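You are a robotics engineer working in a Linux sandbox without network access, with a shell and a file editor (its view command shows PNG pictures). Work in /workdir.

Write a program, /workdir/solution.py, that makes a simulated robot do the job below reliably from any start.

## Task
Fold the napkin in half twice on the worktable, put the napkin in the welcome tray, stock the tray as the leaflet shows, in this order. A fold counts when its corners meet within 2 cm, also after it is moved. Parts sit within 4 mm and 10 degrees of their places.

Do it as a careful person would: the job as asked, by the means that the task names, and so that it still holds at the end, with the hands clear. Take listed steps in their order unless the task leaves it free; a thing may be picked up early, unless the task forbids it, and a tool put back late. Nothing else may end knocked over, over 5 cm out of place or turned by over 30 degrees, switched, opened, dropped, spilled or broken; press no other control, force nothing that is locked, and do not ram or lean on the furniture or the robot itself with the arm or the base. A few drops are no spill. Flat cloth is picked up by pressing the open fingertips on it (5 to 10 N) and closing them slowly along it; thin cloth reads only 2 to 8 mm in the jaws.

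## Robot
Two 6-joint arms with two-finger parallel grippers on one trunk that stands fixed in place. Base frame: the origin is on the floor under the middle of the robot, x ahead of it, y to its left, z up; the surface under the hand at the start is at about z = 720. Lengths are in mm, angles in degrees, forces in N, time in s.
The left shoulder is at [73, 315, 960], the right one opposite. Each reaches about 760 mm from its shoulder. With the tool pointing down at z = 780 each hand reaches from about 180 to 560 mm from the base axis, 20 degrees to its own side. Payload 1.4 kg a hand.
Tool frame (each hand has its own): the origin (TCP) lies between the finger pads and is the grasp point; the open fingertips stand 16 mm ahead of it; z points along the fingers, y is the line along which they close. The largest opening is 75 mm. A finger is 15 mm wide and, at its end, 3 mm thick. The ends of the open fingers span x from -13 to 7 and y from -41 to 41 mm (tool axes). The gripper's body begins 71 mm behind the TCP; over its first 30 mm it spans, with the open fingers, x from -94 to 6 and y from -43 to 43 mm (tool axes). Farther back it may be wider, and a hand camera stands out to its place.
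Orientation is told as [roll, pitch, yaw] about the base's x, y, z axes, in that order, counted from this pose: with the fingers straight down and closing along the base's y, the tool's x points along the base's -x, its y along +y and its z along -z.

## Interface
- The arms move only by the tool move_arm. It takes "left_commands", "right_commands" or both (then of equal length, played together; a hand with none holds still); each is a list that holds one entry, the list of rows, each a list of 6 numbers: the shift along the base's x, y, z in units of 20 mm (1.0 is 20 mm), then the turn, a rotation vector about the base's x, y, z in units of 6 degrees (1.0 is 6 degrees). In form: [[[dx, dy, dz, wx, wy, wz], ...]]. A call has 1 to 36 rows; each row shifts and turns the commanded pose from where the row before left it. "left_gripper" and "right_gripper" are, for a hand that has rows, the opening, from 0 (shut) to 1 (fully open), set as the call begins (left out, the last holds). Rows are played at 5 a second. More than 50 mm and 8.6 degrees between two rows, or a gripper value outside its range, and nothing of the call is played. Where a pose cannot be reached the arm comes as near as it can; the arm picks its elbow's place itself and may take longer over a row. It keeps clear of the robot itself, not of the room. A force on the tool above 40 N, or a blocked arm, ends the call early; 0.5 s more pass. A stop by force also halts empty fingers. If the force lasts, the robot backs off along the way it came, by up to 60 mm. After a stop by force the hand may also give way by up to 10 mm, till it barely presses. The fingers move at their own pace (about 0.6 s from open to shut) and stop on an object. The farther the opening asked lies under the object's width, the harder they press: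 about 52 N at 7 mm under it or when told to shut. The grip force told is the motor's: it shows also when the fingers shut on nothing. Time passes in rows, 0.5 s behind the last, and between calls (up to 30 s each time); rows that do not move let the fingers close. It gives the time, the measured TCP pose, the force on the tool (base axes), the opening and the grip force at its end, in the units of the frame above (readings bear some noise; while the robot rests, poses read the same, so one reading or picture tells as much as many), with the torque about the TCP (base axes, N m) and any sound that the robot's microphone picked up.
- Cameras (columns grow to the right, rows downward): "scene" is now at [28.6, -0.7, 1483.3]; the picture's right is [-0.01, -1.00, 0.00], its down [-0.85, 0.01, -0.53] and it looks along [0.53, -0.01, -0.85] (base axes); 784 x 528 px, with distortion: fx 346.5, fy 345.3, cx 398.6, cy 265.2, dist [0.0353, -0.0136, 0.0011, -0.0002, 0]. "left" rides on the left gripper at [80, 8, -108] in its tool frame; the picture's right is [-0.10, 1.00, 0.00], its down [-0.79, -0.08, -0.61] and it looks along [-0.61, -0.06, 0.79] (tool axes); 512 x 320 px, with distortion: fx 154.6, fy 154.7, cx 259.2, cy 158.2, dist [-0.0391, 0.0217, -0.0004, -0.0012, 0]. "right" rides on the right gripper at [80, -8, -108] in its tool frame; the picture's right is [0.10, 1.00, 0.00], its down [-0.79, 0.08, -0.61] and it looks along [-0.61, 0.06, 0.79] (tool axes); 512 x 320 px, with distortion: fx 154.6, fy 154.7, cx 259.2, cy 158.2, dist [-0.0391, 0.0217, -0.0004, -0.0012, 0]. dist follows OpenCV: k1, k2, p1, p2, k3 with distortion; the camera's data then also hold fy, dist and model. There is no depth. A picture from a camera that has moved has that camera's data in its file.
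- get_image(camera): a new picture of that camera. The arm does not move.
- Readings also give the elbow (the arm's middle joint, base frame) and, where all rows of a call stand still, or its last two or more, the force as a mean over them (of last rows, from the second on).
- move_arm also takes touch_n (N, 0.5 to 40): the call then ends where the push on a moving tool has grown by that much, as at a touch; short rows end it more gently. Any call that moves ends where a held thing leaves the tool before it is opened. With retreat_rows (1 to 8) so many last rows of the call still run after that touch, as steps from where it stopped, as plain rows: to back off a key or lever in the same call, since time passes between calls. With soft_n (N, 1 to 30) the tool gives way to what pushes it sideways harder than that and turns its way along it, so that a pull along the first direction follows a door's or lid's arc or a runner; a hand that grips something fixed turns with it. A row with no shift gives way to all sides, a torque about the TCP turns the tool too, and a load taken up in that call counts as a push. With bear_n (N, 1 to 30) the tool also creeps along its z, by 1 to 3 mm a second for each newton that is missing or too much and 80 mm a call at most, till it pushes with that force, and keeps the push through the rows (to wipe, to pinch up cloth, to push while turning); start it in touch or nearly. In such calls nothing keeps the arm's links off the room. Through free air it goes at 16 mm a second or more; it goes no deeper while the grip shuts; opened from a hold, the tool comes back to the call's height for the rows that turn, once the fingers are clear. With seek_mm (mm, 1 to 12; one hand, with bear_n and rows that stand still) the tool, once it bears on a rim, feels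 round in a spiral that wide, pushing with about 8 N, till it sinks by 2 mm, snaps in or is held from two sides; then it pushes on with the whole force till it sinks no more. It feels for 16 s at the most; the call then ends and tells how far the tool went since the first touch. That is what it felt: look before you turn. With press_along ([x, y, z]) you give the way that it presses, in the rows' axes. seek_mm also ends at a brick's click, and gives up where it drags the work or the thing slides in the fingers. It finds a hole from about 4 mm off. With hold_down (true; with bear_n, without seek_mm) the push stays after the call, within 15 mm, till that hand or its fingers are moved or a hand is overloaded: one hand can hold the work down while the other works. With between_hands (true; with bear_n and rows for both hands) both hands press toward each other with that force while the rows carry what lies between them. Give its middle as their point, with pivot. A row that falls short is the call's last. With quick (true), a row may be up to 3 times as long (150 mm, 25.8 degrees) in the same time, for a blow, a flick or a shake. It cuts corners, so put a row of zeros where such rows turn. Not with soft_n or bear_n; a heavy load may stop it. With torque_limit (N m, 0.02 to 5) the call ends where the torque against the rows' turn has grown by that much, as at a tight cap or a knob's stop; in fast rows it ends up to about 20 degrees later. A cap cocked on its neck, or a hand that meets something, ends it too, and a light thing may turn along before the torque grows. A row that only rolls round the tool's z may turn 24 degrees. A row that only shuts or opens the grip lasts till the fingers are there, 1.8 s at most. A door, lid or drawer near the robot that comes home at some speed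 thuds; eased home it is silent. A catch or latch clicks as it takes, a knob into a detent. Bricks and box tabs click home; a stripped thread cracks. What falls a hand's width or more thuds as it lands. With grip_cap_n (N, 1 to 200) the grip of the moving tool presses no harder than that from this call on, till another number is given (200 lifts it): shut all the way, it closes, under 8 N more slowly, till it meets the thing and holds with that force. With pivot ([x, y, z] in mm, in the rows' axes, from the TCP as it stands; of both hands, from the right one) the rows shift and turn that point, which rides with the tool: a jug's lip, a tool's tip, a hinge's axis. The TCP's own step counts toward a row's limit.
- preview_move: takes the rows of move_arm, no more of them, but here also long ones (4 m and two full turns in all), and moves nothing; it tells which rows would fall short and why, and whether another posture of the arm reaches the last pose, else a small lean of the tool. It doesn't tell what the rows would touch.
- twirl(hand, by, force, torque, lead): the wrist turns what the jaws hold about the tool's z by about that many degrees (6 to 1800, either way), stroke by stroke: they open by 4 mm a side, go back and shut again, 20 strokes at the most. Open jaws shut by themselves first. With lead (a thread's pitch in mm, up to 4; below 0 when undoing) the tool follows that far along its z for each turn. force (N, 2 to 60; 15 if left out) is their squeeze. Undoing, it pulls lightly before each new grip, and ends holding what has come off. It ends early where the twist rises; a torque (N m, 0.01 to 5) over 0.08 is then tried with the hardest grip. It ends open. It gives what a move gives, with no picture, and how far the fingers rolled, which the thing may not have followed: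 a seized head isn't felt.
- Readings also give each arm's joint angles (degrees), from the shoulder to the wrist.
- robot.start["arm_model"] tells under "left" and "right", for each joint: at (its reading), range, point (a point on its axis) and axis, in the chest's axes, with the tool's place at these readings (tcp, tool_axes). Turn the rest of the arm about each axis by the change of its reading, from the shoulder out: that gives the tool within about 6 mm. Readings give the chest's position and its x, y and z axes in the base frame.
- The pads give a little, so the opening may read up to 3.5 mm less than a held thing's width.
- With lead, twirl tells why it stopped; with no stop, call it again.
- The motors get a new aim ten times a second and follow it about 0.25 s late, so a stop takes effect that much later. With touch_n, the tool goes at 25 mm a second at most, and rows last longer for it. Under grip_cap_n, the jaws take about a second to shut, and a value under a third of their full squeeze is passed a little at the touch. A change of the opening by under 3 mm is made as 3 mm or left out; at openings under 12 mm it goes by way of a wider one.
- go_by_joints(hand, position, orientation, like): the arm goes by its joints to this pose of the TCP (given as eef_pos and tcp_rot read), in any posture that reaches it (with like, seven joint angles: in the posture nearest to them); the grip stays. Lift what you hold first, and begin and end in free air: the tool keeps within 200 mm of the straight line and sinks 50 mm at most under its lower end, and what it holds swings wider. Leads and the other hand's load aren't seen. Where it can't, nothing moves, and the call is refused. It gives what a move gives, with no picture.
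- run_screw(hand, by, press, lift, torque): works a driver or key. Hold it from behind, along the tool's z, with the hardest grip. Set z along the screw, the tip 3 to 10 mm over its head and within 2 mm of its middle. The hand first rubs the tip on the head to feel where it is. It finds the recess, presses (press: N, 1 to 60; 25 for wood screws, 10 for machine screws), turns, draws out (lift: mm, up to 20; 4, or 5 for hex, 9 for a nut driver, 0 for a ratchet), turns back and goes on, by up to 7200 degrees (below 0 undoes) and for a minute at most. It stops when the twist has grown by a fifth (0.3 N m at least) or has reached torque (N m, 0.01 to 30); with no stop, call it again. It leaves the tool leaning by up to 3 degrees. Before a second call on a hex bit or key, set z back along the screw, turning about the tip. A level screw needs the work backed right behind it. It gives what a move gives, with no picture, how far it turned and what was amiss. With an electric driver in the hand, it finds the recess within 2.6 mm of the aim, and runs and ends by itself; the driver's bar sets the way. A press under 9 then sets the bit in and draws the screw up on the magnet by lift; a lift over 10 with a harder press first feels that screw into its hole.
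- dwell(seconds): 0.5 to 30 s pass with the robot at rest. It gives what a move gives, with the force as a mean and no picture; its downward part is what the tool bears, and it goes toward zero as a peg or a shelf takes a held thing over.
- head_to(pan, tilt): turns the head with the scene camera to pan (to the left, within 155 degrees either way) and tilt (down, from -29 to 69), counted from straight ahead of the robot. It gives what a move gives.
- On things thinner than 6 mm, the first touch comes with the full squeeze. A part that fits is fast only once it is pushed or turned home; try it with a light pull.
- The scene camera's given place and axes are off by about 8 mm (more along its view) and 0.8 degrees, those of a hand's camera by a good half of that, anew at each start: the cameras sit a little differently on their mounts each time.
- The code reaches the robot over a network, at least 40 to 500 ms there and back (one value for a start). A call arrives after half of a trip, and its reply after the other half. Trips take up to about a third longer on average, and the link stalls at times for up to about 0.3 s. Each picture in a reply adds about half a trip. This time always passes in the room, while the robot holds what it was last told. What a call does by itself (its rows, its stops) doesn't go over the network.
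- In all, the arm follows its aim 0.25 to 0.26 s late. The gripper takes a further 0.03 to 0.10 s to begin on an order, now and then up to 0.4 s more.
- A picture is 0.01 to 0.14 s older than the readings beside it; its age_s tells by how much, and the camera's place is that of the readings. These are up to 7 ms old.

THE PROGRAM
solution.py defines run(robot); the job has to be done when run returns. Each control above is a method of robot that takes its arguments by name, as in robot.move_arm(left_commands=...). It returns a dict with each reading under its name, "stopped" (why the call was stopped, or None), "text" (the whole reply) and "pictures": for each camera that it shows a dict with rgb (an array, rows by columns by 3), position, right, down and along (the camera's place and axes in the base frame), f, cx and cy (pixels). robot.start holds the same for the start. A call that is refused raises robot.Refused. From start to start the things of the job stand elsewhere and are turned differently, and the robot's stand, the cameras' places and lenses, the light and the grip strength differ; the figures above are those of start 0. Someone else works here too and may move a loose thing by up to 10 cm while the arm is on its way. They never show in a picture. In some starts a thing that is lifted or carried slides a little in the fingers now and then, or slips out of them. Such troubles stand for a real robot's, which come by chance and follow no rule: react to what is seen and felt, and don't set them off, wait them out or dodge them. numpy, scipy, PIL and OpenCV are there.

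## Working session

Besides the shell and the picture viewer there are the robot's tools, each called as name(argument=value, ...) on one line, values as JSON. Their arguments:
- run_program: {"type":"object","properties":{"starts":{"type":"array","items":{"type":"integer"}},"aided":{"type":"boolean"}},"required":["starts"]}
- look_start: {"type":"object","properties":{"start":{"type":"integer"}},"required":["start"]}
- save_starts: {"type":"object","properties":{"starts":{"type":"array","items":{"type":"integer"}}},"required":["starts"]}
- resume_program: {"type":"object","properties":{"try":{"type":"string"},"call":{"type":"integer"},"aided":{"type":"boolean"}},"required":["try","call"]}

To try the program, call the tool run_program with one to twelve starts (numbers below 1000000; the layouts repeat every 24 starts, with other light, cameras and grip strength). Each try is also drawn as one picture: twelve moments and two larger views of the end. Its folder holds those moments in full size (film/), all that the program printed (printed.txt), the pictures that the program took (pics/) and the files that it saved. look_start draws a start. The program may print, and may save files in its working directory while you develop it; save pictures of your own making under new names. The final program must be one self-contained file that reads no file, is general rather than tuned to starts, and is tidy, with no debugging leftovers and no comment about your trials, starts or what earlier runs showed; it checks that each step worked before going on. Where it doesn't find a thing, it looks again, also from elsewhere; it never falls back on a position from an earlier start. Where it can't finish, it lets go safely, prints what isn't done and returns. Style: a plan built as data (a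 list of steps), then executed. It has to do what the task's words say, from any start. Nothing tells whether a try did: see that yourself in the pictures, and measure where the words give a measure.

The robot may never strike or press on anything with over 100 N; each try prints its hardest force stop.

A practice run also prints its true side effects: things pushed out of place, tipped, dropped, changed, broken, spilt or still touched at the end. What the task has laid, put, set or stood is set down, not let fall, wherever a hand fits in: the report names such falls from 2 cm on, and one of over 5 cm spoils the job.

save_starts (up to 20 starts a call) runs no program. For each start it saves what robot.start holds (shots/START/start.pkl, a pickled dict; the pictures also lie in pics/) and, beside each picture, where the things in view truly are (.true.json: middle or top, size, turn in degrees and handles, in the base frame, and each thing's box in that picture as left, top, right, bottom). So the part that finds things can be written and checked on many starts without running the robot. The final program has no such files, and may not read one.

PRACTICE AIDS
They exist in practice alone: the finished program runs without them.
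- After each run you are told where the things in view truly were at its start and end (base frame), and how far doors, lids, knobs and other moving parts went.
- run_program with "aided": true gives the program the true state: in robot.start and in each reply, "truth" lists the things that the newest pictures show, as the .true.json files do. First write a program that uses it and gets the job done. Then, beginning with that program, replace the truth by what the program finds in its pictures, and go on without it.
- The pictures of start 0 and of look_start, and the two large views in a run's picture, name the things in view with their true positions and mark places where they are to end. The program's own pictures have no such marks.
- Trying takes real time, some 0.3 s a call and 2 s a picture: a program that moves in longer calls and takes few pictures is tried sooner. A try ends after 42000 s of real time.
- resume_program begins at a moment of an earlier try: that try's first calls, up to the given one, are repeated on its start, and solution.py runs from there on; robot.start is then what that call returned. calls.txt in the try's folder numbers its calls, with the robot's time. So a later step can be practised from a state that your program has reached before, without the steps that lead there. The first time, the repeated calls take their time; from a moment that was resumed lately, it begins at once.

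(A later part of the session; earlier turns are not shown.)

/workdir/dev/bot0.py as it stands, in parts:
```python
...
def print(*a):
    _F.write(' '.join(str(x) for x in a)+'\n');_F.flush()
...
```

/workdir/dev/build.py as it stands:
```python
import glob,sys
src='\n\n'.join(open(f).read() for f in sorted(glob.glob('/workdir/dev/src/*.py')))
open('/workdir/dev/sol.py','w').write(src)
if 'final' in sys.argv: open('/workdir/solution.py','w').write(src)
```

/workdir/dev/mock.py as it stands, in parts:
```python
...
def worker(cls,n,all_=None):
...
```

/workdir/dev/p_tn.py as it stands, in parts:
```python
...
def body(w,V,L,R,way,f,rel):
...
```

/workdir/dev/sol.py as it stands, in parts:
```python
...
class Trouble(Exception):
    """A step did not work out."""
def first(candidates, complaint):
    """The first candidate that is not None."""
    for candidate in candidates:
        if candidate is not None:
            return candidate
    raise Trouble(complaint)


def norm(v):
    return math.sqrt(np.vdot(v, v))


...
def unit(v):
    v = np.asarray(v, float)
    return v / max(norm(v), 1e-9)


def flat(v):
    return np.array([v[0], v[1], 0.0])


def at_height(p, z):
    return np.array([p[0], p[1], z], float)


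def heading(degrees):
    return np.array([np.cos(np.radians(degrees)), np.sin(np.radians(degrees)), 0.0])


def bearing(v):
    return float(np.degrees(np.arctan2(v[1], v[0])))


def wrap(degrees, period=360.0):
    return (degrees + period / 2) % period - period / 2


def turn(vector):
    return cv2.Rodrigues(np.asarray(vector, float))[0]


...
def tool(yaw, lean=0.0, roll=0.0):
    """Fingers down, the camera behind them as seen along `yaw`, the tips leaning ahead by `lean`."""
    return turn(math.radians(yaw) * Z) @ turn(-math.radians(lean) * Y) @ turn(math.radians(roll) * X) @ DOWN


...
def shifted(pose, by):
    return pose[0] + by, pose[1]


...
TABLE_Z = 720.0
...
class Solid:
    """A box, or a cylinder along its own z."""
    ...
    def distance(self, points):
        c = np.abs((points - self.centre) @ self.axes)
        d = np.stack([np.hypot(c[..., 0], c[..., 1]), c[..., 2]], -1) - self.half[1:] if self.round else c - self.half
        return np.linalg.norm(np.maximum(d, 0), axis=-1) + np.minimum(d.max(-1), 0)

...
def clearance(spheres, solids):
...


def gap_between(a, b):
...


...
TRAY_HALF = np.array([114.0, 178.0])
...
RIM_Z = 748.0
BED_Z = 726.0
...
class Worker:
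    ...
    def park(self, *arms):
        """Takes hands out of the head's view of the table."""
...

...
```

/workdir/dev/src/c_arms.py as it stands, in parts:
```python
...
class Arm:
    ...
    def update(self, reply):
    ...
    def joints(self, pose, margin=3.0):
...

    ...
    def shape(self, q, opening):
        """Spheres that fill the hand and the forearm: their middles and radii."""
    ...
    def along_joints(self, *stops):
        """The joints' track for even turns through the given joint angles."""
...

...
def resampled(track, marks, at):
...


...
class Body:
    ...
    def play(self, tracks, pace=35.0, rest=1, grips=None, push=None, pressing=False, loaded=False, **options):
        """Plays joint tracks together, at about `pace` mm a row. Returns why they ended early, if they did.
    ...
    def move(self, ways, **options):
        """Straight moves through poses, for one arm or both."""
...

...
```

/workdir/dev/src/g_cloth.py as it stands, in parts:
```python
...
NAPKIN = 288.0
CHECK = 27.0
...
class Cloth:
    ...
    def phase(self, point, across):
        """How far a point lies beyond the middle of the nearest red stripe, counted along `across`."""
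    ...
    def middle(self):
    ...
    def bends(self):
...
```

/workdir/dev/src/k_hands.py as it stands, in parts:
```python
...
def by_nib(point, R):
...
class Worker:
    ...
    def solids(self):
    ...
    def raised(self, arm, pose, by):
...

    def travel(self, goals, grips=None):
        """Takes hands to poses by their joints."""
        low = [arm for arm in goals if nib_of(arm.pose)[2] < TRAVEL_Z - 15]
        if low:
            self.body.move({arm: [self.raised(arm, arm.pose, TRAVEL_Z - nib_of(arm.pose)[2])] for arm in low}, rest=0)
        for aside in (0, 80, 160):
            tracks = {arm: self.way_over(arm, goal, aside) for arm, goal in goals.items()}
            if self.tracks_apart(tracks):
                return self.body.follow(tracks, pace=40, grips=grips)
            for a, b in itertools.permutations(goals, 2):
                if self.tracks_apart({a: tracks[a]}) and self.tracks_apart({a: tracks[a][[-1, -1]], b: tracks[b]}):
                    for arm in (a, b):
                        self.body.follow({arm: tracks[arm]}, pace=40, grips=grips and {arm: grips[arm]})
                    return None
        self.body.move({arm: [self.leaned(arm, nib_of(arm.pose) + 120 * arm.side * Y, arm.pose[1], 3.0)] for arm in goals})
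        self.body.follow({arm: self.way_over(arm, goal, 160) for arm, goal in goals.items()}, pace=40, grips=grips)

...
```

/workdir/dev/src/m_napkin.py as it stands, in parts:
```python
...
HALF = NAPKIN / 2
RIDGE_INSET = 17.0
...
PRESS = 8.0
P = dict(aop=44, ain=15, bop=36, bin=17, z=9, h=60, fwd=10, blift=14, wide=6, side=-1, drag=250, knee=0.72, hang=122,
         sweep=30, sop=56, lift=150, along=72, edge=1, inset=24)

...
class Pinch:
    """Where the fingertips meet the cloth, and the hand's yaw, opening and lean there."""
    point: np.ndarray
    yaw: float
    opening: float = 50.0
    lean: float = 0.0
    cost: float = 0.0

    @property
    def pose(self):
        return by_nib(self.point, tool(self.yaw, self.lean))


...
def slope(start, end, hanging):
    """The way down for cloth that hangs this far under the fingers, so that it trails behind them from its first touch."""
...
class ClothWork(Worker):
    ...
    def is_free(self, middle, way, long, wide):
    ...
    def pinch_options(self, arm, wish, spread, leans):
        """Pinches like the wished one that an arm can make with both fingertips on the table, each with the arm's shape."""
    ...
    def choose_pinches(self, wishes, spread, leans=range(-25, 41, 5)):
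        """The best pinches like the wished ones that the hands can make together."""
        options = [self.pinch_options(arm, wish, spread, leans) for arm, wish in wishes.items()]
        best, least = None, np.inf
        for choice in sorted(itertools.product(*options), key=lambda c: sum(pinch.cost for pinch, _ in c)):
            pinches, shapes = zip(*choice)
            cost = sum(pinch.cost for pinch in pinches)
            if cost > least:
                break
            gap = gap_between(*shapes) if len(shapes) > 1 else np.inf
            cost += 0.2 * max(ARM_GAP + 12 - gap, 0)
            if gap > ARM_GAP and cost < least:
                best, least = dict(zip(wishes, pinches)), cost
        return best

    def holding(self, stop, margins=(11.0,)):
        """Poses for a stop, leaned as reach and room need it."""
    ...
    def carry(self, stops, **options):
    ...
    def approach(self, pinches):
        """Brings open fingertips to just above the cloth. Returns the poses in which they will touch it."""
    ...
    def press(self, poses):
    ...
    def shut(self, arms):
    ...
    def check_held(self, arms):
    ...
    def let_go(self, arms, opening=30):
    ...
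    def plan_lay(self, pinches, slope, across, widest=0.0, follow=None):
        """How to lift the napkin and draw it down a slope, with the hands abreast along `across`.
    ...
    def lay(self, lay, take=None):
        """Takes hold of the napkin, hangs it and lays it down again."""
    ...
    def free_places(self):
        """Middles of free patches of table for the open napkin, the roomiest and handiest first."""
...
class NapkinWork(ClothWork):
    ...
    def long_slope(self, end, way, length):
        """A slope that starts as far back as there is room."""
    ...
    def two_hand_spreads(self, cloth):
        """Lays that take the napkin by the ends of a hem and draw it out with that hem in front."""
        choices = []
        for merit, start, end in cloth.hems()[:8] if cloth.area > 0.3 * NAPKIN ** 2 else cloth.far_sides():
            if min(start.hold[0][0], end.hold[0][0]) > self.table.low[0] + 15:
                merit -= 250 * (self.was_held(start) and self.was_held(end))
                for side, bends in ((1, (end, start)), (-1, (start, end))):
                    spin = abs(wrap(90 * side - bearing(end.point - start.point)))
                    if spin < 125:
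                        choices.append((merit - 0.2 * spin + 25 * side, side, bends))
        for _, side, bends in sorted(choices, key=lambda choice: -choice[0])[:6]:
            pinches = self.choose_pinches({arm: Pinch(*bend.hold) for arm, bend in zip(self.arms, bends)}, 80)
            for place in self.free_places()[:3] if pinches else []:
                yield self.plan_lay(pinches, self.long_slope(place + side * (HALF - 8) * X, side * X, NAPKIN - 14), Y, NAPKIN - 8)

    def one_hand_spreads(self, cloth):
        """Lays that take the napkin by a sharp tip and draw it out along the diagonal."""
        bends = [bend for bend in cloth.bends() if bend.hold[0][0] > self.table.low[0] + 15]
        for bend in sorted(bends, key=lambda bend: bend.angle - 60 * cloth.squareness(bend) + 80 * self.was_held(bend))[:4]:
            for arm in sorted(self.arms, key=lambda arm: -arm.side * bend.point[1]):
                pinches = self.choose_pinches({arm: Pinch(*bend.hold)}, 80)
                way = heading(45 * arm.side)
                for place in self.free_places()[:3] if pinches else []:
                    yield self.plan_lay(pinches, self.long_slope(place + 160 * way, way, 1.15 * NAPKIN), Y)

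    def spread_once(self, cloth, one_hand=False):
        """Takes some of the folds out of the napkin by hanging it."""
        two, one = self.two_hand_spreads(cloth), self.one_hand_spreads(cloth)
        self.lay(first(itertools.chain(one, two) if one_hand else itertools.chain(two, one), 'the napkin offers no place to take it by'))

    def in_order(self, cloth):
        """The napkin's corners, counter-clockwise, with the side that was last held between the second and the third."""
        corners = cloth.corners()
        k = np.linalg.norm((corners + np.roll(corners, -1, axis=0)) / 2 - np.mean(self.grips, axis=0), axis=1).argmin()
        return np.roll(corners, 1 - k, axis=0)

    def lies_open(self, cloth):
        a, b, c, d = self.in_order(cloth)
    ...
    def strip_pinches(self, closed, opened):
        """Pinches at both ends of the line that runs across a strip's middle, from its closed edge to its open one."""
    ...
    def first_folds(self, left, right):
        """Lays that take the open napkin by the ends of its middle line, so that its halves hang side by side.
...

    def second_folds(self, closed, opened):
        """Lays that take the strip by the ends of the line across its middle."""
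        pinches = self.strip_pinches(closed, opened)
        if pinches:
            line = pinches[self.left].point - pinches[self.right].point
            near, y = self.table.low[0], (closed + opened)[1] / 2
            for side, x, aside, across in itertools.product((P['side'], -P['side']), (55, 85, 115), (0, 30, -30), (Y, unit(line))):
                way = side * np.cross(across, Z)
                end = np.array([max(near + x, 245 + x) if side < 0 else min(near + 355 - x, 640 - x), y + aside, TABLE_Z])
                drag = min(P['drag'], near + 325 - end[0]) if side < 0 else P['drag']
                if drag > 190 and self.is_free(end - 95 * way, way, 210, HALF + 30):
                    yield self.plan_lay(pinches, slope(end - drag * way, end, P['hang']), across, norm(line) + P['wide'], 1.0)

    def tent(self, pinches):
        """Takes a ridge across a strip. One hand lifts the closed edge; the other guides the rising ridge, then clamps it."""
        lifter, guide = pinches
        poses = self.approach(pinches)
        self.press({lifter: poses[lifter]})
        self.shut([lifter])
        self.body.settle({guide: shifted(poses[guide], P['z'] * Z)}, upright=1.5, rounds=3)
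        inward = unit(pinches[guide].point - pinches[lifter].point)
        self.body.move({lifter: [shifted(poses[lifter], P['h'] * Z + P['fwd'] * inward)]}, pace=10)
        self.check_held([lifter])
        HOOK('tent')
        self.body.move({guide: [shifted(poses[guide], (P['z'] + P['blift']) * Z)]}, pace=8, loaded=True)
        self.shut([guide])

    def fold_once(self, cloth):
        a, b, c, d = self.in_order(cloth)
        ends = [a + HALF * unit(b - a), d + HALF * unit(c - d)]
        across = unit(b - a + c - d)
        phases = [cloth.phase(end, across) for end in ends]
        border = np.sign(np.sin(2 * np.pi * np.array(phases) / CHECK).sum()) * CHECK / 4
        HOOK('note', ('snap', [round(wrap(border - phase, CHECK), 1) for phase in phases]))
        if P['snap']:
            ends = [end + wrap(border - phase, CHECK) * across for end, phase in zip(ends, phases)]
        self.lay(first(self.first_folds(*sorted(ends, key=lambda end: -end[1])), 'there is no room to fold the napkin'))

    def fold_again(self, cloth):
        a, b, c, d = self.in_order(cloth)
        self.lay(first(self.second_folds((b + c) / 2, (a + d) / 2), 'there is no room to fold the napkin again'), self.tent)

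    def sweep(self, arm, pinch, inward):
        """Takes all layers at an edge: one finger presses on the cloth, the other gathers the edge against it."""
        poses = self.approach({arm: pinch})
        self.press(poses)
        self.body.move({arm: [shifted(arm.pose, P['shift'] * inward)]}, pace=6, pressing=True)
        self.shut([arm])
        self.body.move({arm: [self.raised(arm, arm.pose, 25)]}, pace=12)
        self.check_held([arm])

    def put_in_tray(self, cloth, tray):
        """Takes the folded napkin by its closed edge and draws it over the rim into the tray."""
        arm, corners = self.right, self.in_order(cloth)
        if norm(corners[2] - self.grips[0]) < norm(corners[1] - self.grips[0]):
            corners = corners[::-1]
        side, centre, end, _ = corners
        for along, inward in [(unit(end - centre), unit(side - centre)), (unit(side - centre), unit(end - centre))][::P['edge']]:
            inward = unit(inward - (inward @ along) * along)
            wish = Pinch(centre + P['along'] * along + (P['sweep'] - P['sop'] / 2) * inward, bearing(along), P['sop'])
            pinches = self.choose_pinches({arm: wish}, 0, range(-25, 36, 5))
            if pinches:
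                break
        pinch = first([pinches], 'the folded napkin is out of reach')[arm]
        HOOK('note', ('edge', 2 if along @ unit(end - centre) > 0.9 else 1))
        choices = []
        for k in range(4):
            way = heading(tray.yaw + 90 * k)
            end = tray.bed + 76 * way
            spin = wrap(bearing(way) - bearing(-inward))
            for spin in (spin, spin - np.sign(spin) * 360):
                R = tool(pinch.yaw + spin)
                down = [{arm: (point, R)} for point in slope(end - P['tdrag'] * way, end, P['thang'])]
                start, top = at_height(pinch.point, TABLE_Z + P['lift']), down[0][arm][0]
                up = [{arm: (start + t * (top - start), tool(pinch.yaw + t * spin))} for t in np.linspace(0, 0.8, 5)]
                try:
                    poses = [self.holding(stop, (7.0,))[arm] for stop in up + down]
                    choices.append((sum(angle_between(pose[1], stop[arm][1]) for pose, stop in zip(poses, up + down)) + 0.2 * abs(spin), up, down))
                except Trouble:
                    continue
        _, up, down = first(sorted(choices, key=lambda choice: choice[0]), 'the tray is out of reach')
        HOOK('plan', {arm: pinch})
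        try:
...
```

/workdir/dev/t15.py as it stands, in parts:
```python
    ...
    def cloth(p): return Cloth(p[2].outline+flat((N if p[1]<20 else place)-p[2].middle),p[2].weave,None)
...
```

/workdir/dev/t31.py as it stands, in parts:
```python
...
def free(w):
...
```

View /workdir/dev/a.png

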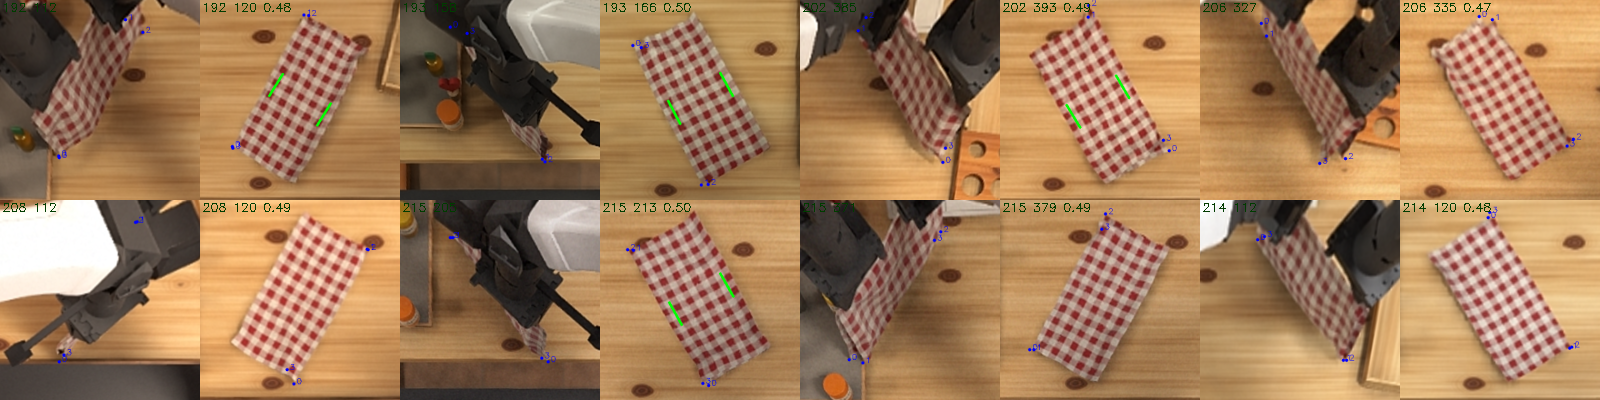

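```bash
cd /workdir/runs; grep -n -m1 -B12 "meet the other" 040_start208/log.txt | cut -c1-250; grep -n -A6 -m1 "meet the other" 040_start208/log.txt | tail -6| cut -c1-250; echo; grep -n -m1 -B7 "meet the other" 040_start193/log.txt | cut -c1-230; for s in 197 210 196; do grep -A14 "'edge', " 040_start$s/log.txt | grep -E "NOTE|shut|pressed" | head -3| cut -c1-200; done
```

```text
46-[106 261s 675r]    pressed l open 43.8 off [-0.9  0.1  0.6] F [-5.1  1.9 12.9] r open 43.5 off [-0.1 -0.4  0.7] F [-4.7 -2.3 12. ]
47-[107 268s 731r]   grip left 1.7 60.3N nib [358.4 114.4 720.4] [-94.2   4.8   0.2] F [-3.4  1.9 13.3] right 2.0 16.5N nib [ 338.7 -127.2  720.5] [85.1  5.  -0.1] F [-3.1 -1.9 11.1]
48-[107 268s 731r]    shut l open 1.7 off [ 2.3 -0.9  0.4] F [-3.4  1.9 13.3] r open 2.0 off [3.7 0.2 0.5] F [-3.1 -1.9 11.1]
49-[112 279s 799r] NAP  886.0 0.12 [[195, -27, 734], [447, -169, 751], [451, -168, 742], [205, -35, 747]]
50-[112 279s 799r] HANG 1 [290, 280, 10, 18, 292, 277] [14. 31. 22. 27.]
51-[115 287s 853r]   grip left 29.9 0.0N nib [314.3 142.4 725.5] [-50.1  14.7   2.4] F [ 2.3 -1.5 -2. ] right 30.2 0.0N nib [531.4  23.  729.5] [131.7   4.  -10.1] F [-3.5 -2.6  0.5]
52-[120 301s 877r] NAP  741.0 0.49 [[227, 47, 730], [484, -91, 723], [484, -94, 721], [253, 60, 731]]
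53-[120 301s 877r] SEE fold1 area 0.49 sides [148. 282. 143. 283.] true 0.49 [292, 278, 4, 29, 293, 276] [10.  3.  1. 11.]
54-[120 301s 877r] CYCLE {'snap': 1, 'blift': 14, 'side': -1, 'edge': 1, 'along': 72, 'shift': 24, 'wide': 0}
55-[121 301s 879r] NAP  741.0 0.49 [[227, 47, 730], [484, -91, 723], [484, -94, 721], [253, 60, 731]]
56-[121 301s 879r] SEE spread area 0.49 sides [148. 282. 143. 283.] true 0.49 [292, 278, 4, 29, 293, 276] [10.  3.  1. 11.]
57-[121 301s 880r] PLAN [(array([478., -75., 720.]), -69, 25), (array([254.,  49., 720.]), 66, 30)]
58:[123 319s 896r]    ! left hand out of reach, approached as far as the arm can: row 32 (row 32: the arm would meet the other arm; short by 4.0 mm and 0.0 degrees)
59-[124 319s 899r]   look left fit 0.71 innov [-1.  -1.5  1.8] [ 0.8 -0.   0.1] resid [-0.  -0.1  0.1] at [470.6 -68.6 801.1] [-68.3  22.7  -0.9] mount [ 7.5 -4.7 -1.9] 0.97
60-[125 319s 901r]   look right fit 0.55 innov [-3.2  7.7  3.7] [-1.8 -0.9 -0.3] resid [-3.2  7.7  3.7] at [247.1  44.3 802. ] [66.  23.9  0.7] mount [ 1.8 -0.8 -4.3] 0.99
61-[126 322s 902r]    ! left hand out of reach, approached as far as the arm can: row 1 (row 1: the arm would meet the other arm; short by 20.0 mm and 1.0 degrees)
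62-[126 322s 902r] TROUBLE a hand fell short of its way [49.9, 50.2]
63-[127 324s 904r]    ! right hand out of reach, approached as far as the arm can: row 2 (row 2: the arm would meet the other arm; short by 6.0 mm and 0.0 degrees)
64-[127 324s 904r] TROUBLE a hand fell short of its way ['    self.follow({arm: arm.along_line(*poses) for arm, poses in ways.items()}, **options)', '    ~~~~~~~~~~~^^^^^^^^^^^^^^^^^^^^^^^^^^^^^^^^^^^^^^^^^^^^^^^^^^^^^^^^^^^^^^^^^^^^^^^^^', '  File "

80-[183 440s 1438r]    shut r open 1.9 off [ 4.5  8.1 58. ] F [-0.5 -0.7 -2.1] l open 0.0 off [-1.7  0.8  8.7] F [0.6 0.  1.6]
81-[185 444s 1459r]   grip right 30.2 1.5N nib [430.6 -70.1 753.5] [118.4  34.3  -1.2] F [ 0.3 -6.8  8.3] left 29.2 0.1N nib [411.1 -24.5 722. ] [-59.8  37.9  -4.1] F [-4.9  3.4  5.5]
82-[186 446s 1468r] TROUBLE the napkin is not in the fingers ['    self.check_held(arms)', '    ~~~~~~~~~~~~~~~^^^^^^', '  File "/workdir/dev/sol.py", line 1204, in check_held']
83-[186 446s 1468r] CYCLE {'snap': 0, 'blift': 14, 'side': 1, 'edge': 1, 'along': 72, 'shift': 24, 'wide': 10}
84-[190 456s 1482r] NAP  777.0 0.35 [[564, 21, 721], [316, -129, 721], [320, -140, 721], [555, 6, 725]]
85-[190 456s 1482r] SEE spread area 0.35 sides [171. 167.  97. 270.] true 0.35 [290, 277, 12, 18, 292, 275] [1. 1. 1. 5.]
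86-[190 456s 1482r] PLAN [(array([ 336., -127.,  720.]), -9, 35), (array([550.,   3., 720.]), 75, 40)]
87:[192 471s 1498r]    ! right hand out of reach, approached as far as the arm can: row 29 (row 29: the arm would meet the other arm; short by 4.0 mm and 1.0 degrees)
[188 435s 1447r] NOTE ('edge', 2)
[194 450s 1472r]    pressed r open 56.1 off [ 0.  -0.3 -0.2] F [-2.3  0.2 10.5]
[196 455s 1515r]    shut r open 2.3 off [13.2 -6.3  0.8] F [-2.2 -2.   7.6]
[561 868s 2266r] NOTE ('edge', 2)
[566 881s 2289r]    pressed r open 55.8 off [ 1.  -1.6 -0.8] F [-0.8  2.2 14.1]
[568 886s 2310r]    shut r open 8.5 off [15.4 -0.4  0. ] F [-3.  -2.2  7.7]
[363 853s 2933r] NOTE ('edge', 1)
[370 868s 2968r]    pressed r open 56.0 off [0.5 1.3 0.3] F [ 1.3  2.  11.4]
[372 873s 2997r]    shut r open 1.6 off [  4.4 -23.2  12.2] F [1.2 1.  3.1]
```

```bash
cd /workdir/runs; cat 040_*/log.txt | grep -E "^\[[^]]*\]    shut" | cut -d']' -f2- | cut -c1-170 | awk '{z=0; for(i=1;i<=NF;i++) if($i=="open" && $(i+1)<0.6) z=1; if(z) print}' | head -24; echo; cat 040_*/log.txt | grep -E "stopped" | cut -d']' -f2- | cut -c1-130 | sed 's/row [0-9]*//; s/[0-9.]* N//' | sort | uniq -c | sort -rn | head
```

```text
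    shut l open 2.4 off [-5.  -3.8 -0.6] F [ 3.9 -0.3  9. ] r open 0.0 off [-5.8  1.9  0. ] F [ 3.4 -0.7 10.6]
    shut l open 2.6 off [-9.1 -8.8 -5.6] F [-2.   0.6 10.7] r open 0.0 off [-1.9  0.4 -0.1] F [-4.  -3.5 14.3]
    shut r open 1.9 off [ 4.5  8.1 58. ] F [-0.5 -0.7 -2.1] l open 0.0 off [-1.7  0.8  8.7] F [0.6 0.  1.6]
    shut l open 0.0 off [-0.2  1.2 -2.1] F [-2.   2.4 10.9] r open 2.1 off [ 3.2  7.3 -0.1] F [-0.7 -1.2  8.9]
    shut l open 2.3 off [ 1.  -8.5 -1.6] F [ 1.4 -0.5 11. ] r open 0.4 off [-2.8 -0.5 -2. ] F [ 1.3 -0.9 12.1]
    shut l open 0.0 off [-2.5 -0.2 -2.5] F [ 0.4  0.4 12.3] r open 3.1 off [ 3.8  4.6 -3.3] F [2.8 3.4 8.9]
    shut l open 0.0 off [ 1.6  2.  -8.8] F [-1.7  2.1  8.7] r open 2.2 off [-0.2  1.9  1.4] F [-3.2 -1.8 15.4]
    shut l open 1.9 off [-3.1 -5.4 -4.6] F [ 0.2  1.2 10.8] r open 0.0 off [-3.  -1.3 -3.2] F [2.6 1.  6.9]
    shut l open 1.5 off [ 3.2 -5.2 57.7] F [-0.5  0.2 -2.8] r open 0.0 off [-3.1 -0.1 18.3] F [ 6.4  2.  -2. ]
    shut l open 1.6 off [ 0.   0.7 -5.5] F [-3.4 -0.1  9. ] r open 0.0 off [-5.6 12.   3.1] F [-1.1 -0.2 14.2]
    shut l open 1.8 off [ 2.3 -0.6 -2.9] F [-1.7  1.9  9.3] r open 0.2 off [-1.3  3.3  1. ] F [3.1 2.9 7.3]
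    shut l open 0.0 off [ 2.8 -5.2  1.7] F [ 2.7 -2.9  8.2] r open 2.4 off [ 9.6  9.1 -0.5] F [ 2.2  0.6 11.6]
    shut l open 0.3 off [ 3.  -1.9  0.3] F [-1.4  1.  10.6] r open 2.0 off [ 1.3  3.2 -2.8] F [-1.9 -1.8  8. ]
    shut l open 3.2 off [-1.5  2.8 -2.8] F [ 1.8 -0.7 12.8] r open 0.0 off [-0.3  2.2 -1.8] F [ 5.8  0.8 11.3]
    shut l open 0.0 off [-1.  -4.8  1.4] F [-5.8  1.1 12. ] r open 2.1 off [ 5.5  6.  -0.8] F [ 0.8 -0.9 10.8]
    shut r open 2.1 off [-2.9  8.2 56.4] F [ 0.4  0.5 -1.4] l open 0.0 off [ 2.4 -0.  23. ] F [ 1.7 -1.9 -2.9]

      4     stopped stopped in  (right hand): the held thing left the tool; the commanded pose is now the measured one
      4     ! stopped in  (right hand): the held thing left the tool; the commanded pose is now the measured one
      2     stopped stopped in  (left hand): the held thing left the tool; the commanded pose is now the measured one
      2     ! stopped in  (left hand): the held thing left the tool; the commanded pose is now the measured one
      1  TROUBLE stopped in  (right hand): the held thing left the tool; the commanded pose is now the measured one [30.4, 30.1]
      1  TROUBLE stopped in  (right hand): the held thing left the tool; the commanded pose is now the measured one [30.2, 30.0]
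      1  TROUBLE stopped in  (right hand): the held thing left the tool; the commanded pose is now the measured one [30.1, 30.1]
      1  TROUBLE stopped in  (right hand): the held thing left the tool; the commanded pose is now the measured one [30.0, 30.0]
      1  TROUBLE stopped in  (left hand): the held thing left the tool; the commanded pose is now the measured one [30.0, 30.4]
      1  TROUBLE stopped in  (left hand): the held thing left the tool; the commanded pose is now the measured one [30.0, 30.3]
```

```bash
cd /workdir/dev; cp -r src src_old3
python - <<'E'
import re
p='src/m_napkin.py'; s=open(p).read()
s=s.replace('''P = dict(aop=44, ain=15, bop=36, bin=17, z=9, h=60, fwd=10, blift=14, wide=6, side=-1, drag=250, knee=0.72, hang=122,
         sweep=30, sop=56, lift=150, along=72, edge=1, inset=24)''','''P = dict(aop=44, ain=15, bop=36, bin=21, z=9, h=60, fwd=15, blift=0, wide=6, side=1, drag=260, knee=0.72, hang=140,
         sweep=30, sop=56, along=24, style='par', op=36, out=6, roll=3, low=14)''')
s=s.replace('''    lean: float = 0.0
    cost: float = 0.0

    @property
    def pose(self):
        return by_nib(self.point, tool(self.yaw, self.lean))
''','''    lean: float = 0.0
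    cost: float = 0.0

    @property
    def pose(self):
        return by_nib(self.point, tool(self.yaw, self.lean))
''')
s=s.replace('''        options = [self.pinch_options(arm, wish, spread, leans) for arm, wish in wishes.items()]
''','''        if sum(arm.side * wish.point[1] for arm, wish in wishes.items()) < -40 and len(wishes) > 1:
            return None
        options = [self.pinch_options(arm, wish, spread, leans) for arm, wish in wishes.items()]
''')
old=s[s.index("        for _, side, bends in sorted(choices"):s.index("    def one_hand_spreads")]
new='''        for _, side, bends in sorted(choices, key=lambda choice: -choice[0])[:6]:
            pinches = self.hem_pinches(cloth, bends) or self.choose_pinches({arm: Pinch(*bend.hold) for arm, bend in zip(self.arms, bends)}, 80)
            for place in self.free_places()[:3] if pinches else []:
                yield self.plan_lay(pinches, self.long_slope(place + side * (HALF - 8) * X, side * X, NAPKIN - 14), Y, NAPKIN - 8)

    def hem_pinches(self, cloth, bends):
        """Pinches that leave no crease in two square corners."""
        if max(bend.angle for bend in bends) > 125 or cloth.area < 0.4 * NAPKIN ** 2 or P['style'] == 'old':
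            return None
        wishes = {}
        for arm, bend, other in zip(self.arms, bends, bends[::-1]):
            along = unit(other.point - bend.point)
            inward = np.cross(Z, along) * np.sign(np.cross(Z, along) @ (cloth.middle - bend.point))
            slant = max(1 / np.tan(np.radians(bend.angle)), 0)
            if P['style'] == 'par':
                depth = P['op'] / 2 + P['out']
                wishes[arm] = Pinch(bend.point + (RIDGE_INSET + slant * (depth + P['op'] / 3)) * along + depth * inward, bearing(along), P['op'])
            elif P['style'] == 'perp':
                depth = P['op'] / 2 + P['out']
                wishes[arm] = Pinch(bend.point + (depth + slant * 17) * along + 17 * inward, bearing(inward), P['op'])
            else:
                wishes[arm] = Pinch(bend.point + (P['op'] / 2 + P['out'] + 6) / np.tan(np.radians(bend.angle / 2)) * bend.inward, bearing(bend.inward), P['op'])
        pinches = self.choose_pinches(wishes, 20)
        HOOK('style', bool(pinches))
        return pinches

'''
s=s.replace(old,new)
old=s[s.index("    def second_folds"):s.index("    def tent")]
new='''    def second_folds(self, closed, opened):
        """Lays that take the strip by the ends of the line across its middle."""
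        pinches = self.strip_pinches(closed, opened)
        if pinches:
            line = pinches[self.left].point - pinches[self.right].point
            near, y = self.table.low[0], (closed + opened)[1] / 2
            for x, aside, across in itertools.product((490, 515, 460, 540), (0, 30, -30, 60, -60), (Y, unit(line))):
                way = np.cross(across, Z)
                end = np.array([max(x, near + 180), y + aside, TABLE_Z])
                if self.is_free(end - 75 * way, way, 170, HALF + 30):
                    yield self.plan_lay(pinches, slope(end - P['drag'] * way, end, P['hang']), across, norm(line) + P['wide'], 1.0)

'''
s=s.replace(old,new)
s=s.replace('''        self.body.move({guide: [shifted(poses[guide], (P['z'] + P['blift']) * Z)]}, pace=8, loaded=True)
        self.shut([guide])
''','''        if P['blift']:
            self.body.move({guide: [shifted(poses[guide], (P['z'] + P['blift']) * Z)]}, pace=8, loaded=True)
        self.shut([guide])
''')
old=s[s.index("    def fold_once"):s.index("    def sweep")]
new='''    def fold_once(self, cloth):
        a, b, c, d = self.in_order(cloth)
        ends = cloth.on_border([a + HALF * unit(b - a), d + HALF * unit(c - d)], unit(b - a + c - d))
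        self.lay(first(self.first_folds(*sorted(ends, key=lambda end: -end[1])), 'there is no room to fold the napkin'))

    def fold_again(self, cloth):
        a, b, c, d = self.in_order(cloth)
        ends = [(b + c) / 2, (a + d) / 2]
        snapped = cloth.on_border(ends, unit(c - b + d - a))
        HOOK('note', ('snap', [round((p - q) @ unit(c - b), 1) for p, q in zip(snapped, ends)]))
        self.lay(first(self.second_folds(*snapped), 'there is no room to fold the napkin again'), self.tent)

    def unfold_strip(self, cloth):
        """Takes the upper layer by its hem and draws the napkin out again."""
        a, b, c, d = self.in_order(cloth)
        inward = unit(b - a + c - d)
        for ends in sorted([(a, d), (d, a)], key=lambda ends: -ends[0][1]):
            along = unit(ends[1] - ends[0])
            side = np.sign(np.cross(along, inward)[2]) * -1
            pinches = self.choose_pinches({arm: Pinch(end + 24 * way + 28 * inward, bearing(along), 36)
                                           for arm, end, way in zip(self.arms, ends, (along, -along))}, 20)
            for place in self.free_places()[:3] if pinches else []:
                yield self.plan_lay(pinches, self.long_slope(place + side * (HALF - 8) * X, side * X, NAPKIN - 14), Y, NAPKIN - 8)

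    def unfold_by(self, point):
        """Takes the upper layer at a point and hangs the napkin from there."""
        for arm in sorted(self.arms, key=lambda arm: -arm.side * point[1]):
            pinches = self.choose_pinches({arm: Pinch(point, 0, 34)}, 80)
            way = heading(45 * arm.side)
            for place in self.free_places()[:3] if pinches else []:
                yield self.plan_lay(pinches, self.long_slope(place + 160 * way, way, 1.2 * NAPKIN), Y)

'''
s=s.replace(old,new)
old=s[s.index("    def sweep"):]
new='''    def sweep(self, arm, pinch, inward):
        """Takes all layers at an edge: one finger presses on the cloth, the other gathers the edge against it."""
        point, R = pinch.point, self.approach({arm: pinch})[arm][1]
        self.press({arm: by_nib(point + 1.5 * Z, turn(np.radians(P['roll']) * np.cross(inward, Z)) @ R)})
        self.body.move({arm: [shifted(arm.pose, P['shift'] * inward)]}, pace=6, pressing=True)
        self.shut([arm])
        self.body.move({arm: [self.raised(arm, arm.pose, P['low'])]}, pace=10)
        self.check_held([arm])

    def drag_way(self, pinch, middle, tray, way):
        """The stops that draw the folded napkin over the rim, so that it enters the tray along `way`."""
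        start, end = pinch.point, tray.bed + norm(pinch.point - middle) * way
        knee = tray.bed - min(170, 0.6 * norm(flat(tray.bed - start))) * way
        t = np.linspace(0, 1, 60)[:, None]
        curve = (1 - t) ** 3 * start + 3 * t * (1 - t) * knee + t ** 3 * end
        marks = np.r_[0, np.cumsum(np.linalg.norm(np.diff(curve, axis=0), axis=1))]
        stops, behind, yaw = [], middle, pinch.yaw
        for last, point in itertools.pairwise(resampled(curve, marks, np.linspace(0, marks[-1], int(marks[-1] / 30) + 2))):
            yaw += wrap(bearing(point - behind) - bearing(last - behind))
            behind = point - unit(flat(point - behind)) * 1.3 * norm(start - middle)
            near = Solid(tray.centre, tray.axes, np.r_[TRAY_HALF, 50]).distance(point)
            stops.append((at_height(point, np.interp(near, [25, 90], [RIM_Z + 14, TABLE_Z + P['low']])), yaw))
        return stops + [(at_height(end + 6 * way, BED_Z + 7), yaw)]

    def put_in_tray(self, cloth, tray):
        """Takes the folded napkin by the right end of its last fold and draws it into the tray."""
        arm, corners = self.right, self.in_order(cloth)
        back, end, other, _ = corners if corners[1][1] < corners[2][1] else corners[::-1]
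        along = unit(other - end)
        inward = unit(back - end - ((back - end) @ along) * along)
        wish = Pinch(end + P['along'] * along + (P['sweep'] - P['sop'] / 2) * inward, bearing(along), P['sop'])
        choices = []
        for (pinch, _), k in itertools.product(self.pinch_options(arm, wish, 20, range(-20, 41, 10)), range(4)):
            way = heading(tray.yaw + 45 + 90 * k)
            veer = abs(wrap(bearing(way) - bearing(tray.bed - pinch.point)))
            if veer < 70:
                choices.append((pinch.cost + (veer / 40) ** 2 + (wrap(bearing(way) - bearing(end - cloth.middle)) / 70) ** 2, pinch, way))
        for _, pinch, way in sorted(choices, key=lambda choice: choice[0]):
            stops = self.drag_way(replace(pinch, point=pinch.point + P['shift'] * inward), cloth.middle, tray, way)
            for follow in (1.0, 0.7):
                plan = [{arm: (point, tool(pinch.yaw + follow * (yaw - pinch.yaw), pinch.lean * max(1 - i / 4, 0)))} for i, (point, yaw) in enumerate(stops)]
                try:
                    for stop in plan:
                        self.holding(stop, (7.0,))
                except Trouble:
                    continue
                HOOK('plan', {arm: pinch})
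                HOOK('note', ('drag', round(bearing(way)), follow, round(stops[-1][1] - pinch.yaw)))
                try:
                    self.sweep(arm, pinch, inward)
                    self.carry(plan[:len(plan) // 2], pace=14, loaded=True)
                    HOOK('hang')
                    self.carry(plan[len(plan) // 2:], pace=14, loaded=True)
                    HOOK('down')
                finally:
                    self.let_go([arm], 26)
                return
        raise Trouble('the tray is out of reach')

P.update(shift=16)
HOOK=lambda *a: None
'''
s=s.replace(old,new)
open(p,'w').write(s)

p='src/g_cloth.py'; s=open(p).read()
s=s.replace('''    @property
    def area(self):''','''    def on_border(self, points, across):
        """The points moved along `across` onto the nearest border between a red and a white stripe."""
        phases = np.array([self.phase(point, across) for point in points])
        border = np.sign(np.sin(2 * np.pi * phases / CHECK).sum()) * CHECK / 4
        return [point + wrap(border - phase, CHECK) * across for point, phase in zip(points, phases)]

    @property
    def area(self):''')
open(p,'w').write(s)

p='src/k_hands.py'; s=open(p).read()
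s=s.replace('''    def travel(self, goals, grips=None):
        """Takes hands to poses by their joints."""
''','''    def part_hands(self):
        """Moves the hands apart, one at a time, where they block each other."""
        for arm, attempt in itertools.product(self.arms, range(3)):
            other, moves = self.other(arm), []
            for way in map(unit, itertools.product((-1, 0, 1), (0, arm.side), (0, 1))):
                pose = shifted(arm.pose, 35 * way)
                q = arm.joints(pose)
                if q is not None and way.any() and clearance(arm.shape(q, arm.opening), self.solids()) > 3:
                    moves.append((gap_between(arm.shape(q, arm.opening), other.shape(other.q, other.opening)), q))
            for _, q in sorted(moves, key=lambda move: -move[0])[:5]:
                if not self.body.play({arm: arm.along_joints(q)}, pace=15):
                    break

    def travel(self, goals, grips=None):
        try:
            self.go_over(goals, grips)
        except Trouble:
            self.part_hands()
            self.go_over(goals, grips)

    def go_over(self, goals, grips):
        """Takes hands to poses by their joints."""
''')
open(p,'w').write(s)
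E
python build.py; timeout 570 python t31.py $(seq 0 23) | cut -c1-260
```

```text
0 c [428.  46.] | w120 f0.7 [440.   0.] 4s  | w0 f[np.float64(-6.8) np.float64(-6.7)] [418.   3.] 0s  TROUBLE the right hand cannot reach [489. -40. 732.] 0s
1 c [428. -58.] | w-60 f0.7 [440. -60.] 6s  | w0 f[np.float64(-6.8) np.float64(-6.7)] [418. -63.] 0s  | ('drag' -45 1.0 -16) [74. -0. -0.] 0s
2 c [478.  76.] | w-120 f0.7 [490.  40.] 3s  | w0 f[np.float64(-6.8) np.float64(-6.7)] [418.  43.] 0s  | ('drag' -67 1.0 -24) [ 67.   5. -14.] 0s
3 c [428.   0.] | w-120 f0.7 [440.  -0.] 4s  | w0 f[np.float64(-6.8) np.float64(-6.7)] [418.   3.] 0s  | ('drag' -101 1.0 -53) [37.  0. -0.] 0s
4 c [478. -52.] | w120 f0.7 [490. -20.] 3s  TROUBLE there is no room to fold the napkin again 0s
5 c [428.  34.] | w-120 f0.7 [440.  -0.] 4s  | w0 f[np.float64(-6.8) np.float64(-6.7)] [418.   3.] 0s  | ('drag' -45 1.0 -14) [76. -0. -0.] 0s
6 c [478.  30.] TROUBLE there is no room to fold the napkin 0s
7 c [ 478. -176.] | w120 f0.5 [490. -60.] 4s  | w0 f[np.float64(6.7) np.float64(6.8)] [ 418. -123.] 1s  | ('drag' -126 1.0 -75) [16.  6. -8.] 0s
8 c [ 428. -112.] | w120 f0.7 [460. -80.] 6s  TROUBLE there is no room to fold the napkin again 0s
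9 c [ 478. -128.] | w120 f0.7 [490. -60.] 2s  | w0 f[np.float64(6.7) np.float64(6.8)] [418. -93.] 1s  | ('drag' -61 1.0 -24) [ 65.  -3. -20.] 0s
10 c [478. -16.] | w120 f0.7 [490. -20.] 4s  TROUBLE there is no room to fold the napkin again 0s
11 c [502.  -2.] | w-75 f0.5 [440. -60.] 4s  | w0 f[np.float64(-6.7) np.float64(-6.8)] [418. -62.] 0s  | ('drag' -36 1.0 -6) [84.  0. -0.] 0s
12 c [478. 124.] | w-90 f0.5 [470.  80.] 5s  | w0 f[np.float64(-6.7) np.float64(-6.8)] [418.  80.] 0s  | ('drag' -38 1.0 -11) [79. -0. -0.] 0s
13 c [428.  40.] | w-105 f0.5 [500.  20.] 6s  | w0 f[np.float64(-6.8) np.float64(-6.7)] [418.  -8.] 1s  | ('drag' -45 1.0 -14) [76. -0. -0.] 0s
14 c [378.  16.] | w120 f0.7 [410.   0.] 9s  | w0 f[np.float64(6.7) np.float64(6.8)] [418.  -3.] 0s  | ('drag' -57 1.0 -17) [ 74.   2. -25.] 0s
15 c [478. -44.] | w105 f0.5 [490.   0.] 8s  | w15 f[np.float64(-6.7) np.float64(-6.7)] [420. -17.] 0s  TROUBLE the right hand cannot reach [500. -40. 732.] 0s
16 c [378.   0.] | w120 f0.7 [410.   0.] 11s  | w0 f[np.float64(6.7) np.float64(6.8)] [418.  -3.] 0s  | ('drag' -31 1.0 0) [ 90.  -2. -10.] 0s
17 c [428.  92.] | w-120 f0.5 [440.  80.] 7s  | w0 f[np.float64(-6.8) np.float64(-6.7)] [418.  83.] 0s  | ('drag' -47 1.0 -15) [75. -0. -0.] 0s
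18 c [428.  42.] | w120 f0.7 [440.   0.] 4s  | w0 f[np.float64(-6.8) np.float64(-6.7)] [418.   3.] 0s  TROUBLE the right hand cannot reach [489. -40. 732.] 0s
19 c [478. -22.] | w-105 f0.5 [490. -40.] 8s  | w0 f[np.float64(-6.8) np.float64(-6.7)] [418. -38.] 0s  | ('drag' -34 1.0 -2) [ 87.  -4. -14.] 0s
20 c [466. -62.] | w-60 f0.7 [490. -80.] 2s  | w0 f[np.float64(6.7) np.float64(6.8)] [ 418. -107.] 1s  | ('drag' -48 1.0 -10) [ 80.  -0. -15.] 0s
21 c [428.  94.] | w60 f0.7 [440.  80.] 5s  | w0 f[np.float64(6.7) np.float64(6.8)] [418.  53.] 1s  TROUBLE the right hand cannot reach [489.   8. 733.] 0s
22 c [478. -12.] | w120 f0.7 [490. -20.] 4s  TROUBLE there is no room to fold the napkin again 0s
23 c [428. -12.] | w-120 f0.7 [440.  -0.] 5s  | w0 f[np.float64(-6.8) np.float64(-6.7)] [418. -27.] 1s  | ('drag' -59 1.0 -18) [ 71.  -1. -40.] 0s
```

```bash
cd /workdir/dev; cat > t37.py <<'E'
from t31 import *
def job(n):
    w,m=worker(NapkinWork,n); free(w); w.park(); o=f'layout {n} near {w.table.low[0]}\n'
    for ang in (120,105,90,75,60):
      o+=f'a{ang}: '
      for x in (400,440,480,520):
        o+=f' x{x} '
        for y in (-100,-60,-20,20,60,100):
            c=np.array([x,y,720.]); way=heading(ang); p=w.strip_pinches(c+72*way,c-72*way)
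            o+='.' if not p else '#' if any(w.second_folds(c+72*way,c-72*way)) else 'p'
      o+='\n'
    return o
print(''.join(Pool(2).map(job,[int(a) for a in sys.argv[1:]],1)))
E
python t37.py 4 8 10
```

```text
layout 4 near 310.0
a120:  x400 ####p. x440 .###p. x480 .##... x520 ......
a105:  x400 ###.#. x440 ###... x480 ###... x520 ##....
a90:  x400 ##.... x440 ##..p. x480 #...p. x520 #...p.
a75:  x400 ##..p. x440 ##..p. x480 ##..p. x520 ....p.
a60:  x400 ###... x440 ##.... x480 ...... x520 ......
layout 8 near 260.0
a120:  x400 ...... x440 ...... x480 .#.... x520 ......
a105:  x400 #.#... x440 #..... x480 #..... x520 ###...
a90:  x400 #..... x440 #..... x480 ###... x520 ###...
a75:  x400 #..... x440 ###... x480 ###... x520 ......
a60:  x400 ###... x440 ###... x480 ...... x520 ......
layout 10 near 310.0
a120:  x400 #####. x440 .##..# x480 .##... x520 ......
a105:  x400 ###.#. x440 ##.... x480 ###.## x520 ####..
a90:  x400 ##..#. x440 #####. x480 #####. x520 ###..#
a75:  x400 #####. x440 ###### x480 ###..# x520 ..#..#
a60:  x400 ###### x440 ####.. x480 ..##.. x520 ......
```

```bash
cd /workdir/dev; cat > t38.py <<'E'
from t31 import *
def why(w,arm,pt,yaw,op):
    o=''
    for lean in (18,24,30,36,42):
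        pose=by_nib(pt-8*Z,tool(yaw,lean)); q=arm.joints(pose,margin=9)
        if q is None:
            q=arm.joints(pose,margin=-60)
            if q is None: o+='R'; continue
            lo=np.degrees(q-arm.chain.low); hi=np.degrees(arm.chain.high-q); lo[2]/=3; o+=str(1+np.minimum(lo,hi).argmin()); continue
        sh=arm.shape(q,op); d=[clearance(sh,[s]) for s in w.solids()]
        o+='#' if min(d)>5 else 'abcdefghijklmnopqrstuvwxyz'[np.argmin(d)]
    return o
def job(n):
    w,m=worker(NapkinWork,n); free(w); o=f'layout {n} near {w.table.low[0]} '+' '.join(f"{'abcdefghijklmnopqrstuvwxyz'[i]}{s.centre[:2]}" for i,s in enumerate(w.solids()) if abs(s.centre[1])<330)+'\n'
    for ang in (120,90,60):
      for x in (400,460,520):
        o+=f'a{ang} x{x} '
        for y in (-60,0,60):
            c=np.array([x,y,720.]); way=heading(ang)
            o+=why(w,w.left,c+55*way,ang-180,40)+'/'+why(w,w.right,c-55*way,ang,40)+'  '
        o+='\n'
    return o
print(''.join(Pool(2).map(job,[int(a) for a in sys.argv[1:]],1)))
w,m=worker(NapkinWork,0); print(np.degrees(w.left.chain.low),np.degrees(w.left.chain.high))
for l in (18,21,24,27,30,33,36,39):
    c=np.array([420,0,720.]); P_={w.left:by_nib(c+55*Y,tool(-90,l)),w.right:by_nib(c-55*Y,tool(90,l))}; print(l,round(w.gap(P_,40)),end='; ')
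E
python t38.py 4 8
```

```text
layout 4 near 310.0 a[-65.   0.] f[ 591. -298.] h[651. 252.] i[388. 215.] j[316. 316.] k[545. 190.] n[470. 190.] o[434. 311.] p[510. 230.]
a120 x400 #####/####f  #####/#####  #####/#####  
a120 x460 #####/####6  ###ii/#####  #iiii/#####  
a120 x520 #####/#3RRR  ####i/RRRRR  ##iii/RRRRR  
a90 x400 ####p/#####  #iiii/#####  #iiii/#####  
a90 x460 ####p/####e  nnnnn/#####  ###nn/#####  
a90 x520 3###p/###ff  #kkkk/#####  ###nn/3####  
a60 x400 #####/#####  #nnnn/#####  nnnnn/#####  
a60 x460 #####/#####  #kkkk/#####  #kkk6/#####  
a60 x520 RRRRR/#####  RRRRR/#####  #3RRR/#####  
layout 8 near 260.0 a[-65.   0.] h[545. 251.] i[601. 118.] j[313. 124.] k[595. 184.] l[263. 209.] m[462. 259.] n[420. 140.] o[370. 313.] p[460. 180.]
a120 x400 #jjjj/#####  #jjjl/#####  ppjjj/#####  
a120 x460 ###jj/####6  ####n/#####  ppppn/#####  
a120 x520 ##nnn/#3RRR  nnnnn/RRRRR  ppppp/RRRRR  
a90 x400 #nnnn/#####  ####n/#####  nnnnn/#####  
a90 x460 ##nnn/#####  ####n/#####  nnnmm/#####  
a90 x520 3###p/#####  ####p/#####  hhhhh/3####  
a60 x400 ####p/#####  ####n/#####  nnnnn/#####  
a60 x460 ###ii/#####  ##kkk/#####  phhh6/#####  
a60 x520 RRRRR/#####  RRRRR/#####  p3RRR/#####  

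[-148.  -88.    2.  -88.    2. -118.] [173. 118. 175.  88. 178. 118.]
18 -20; 21 -18; 24 -8; 27 3; 30 14; 33 25; 36 36; 39 48; 
```

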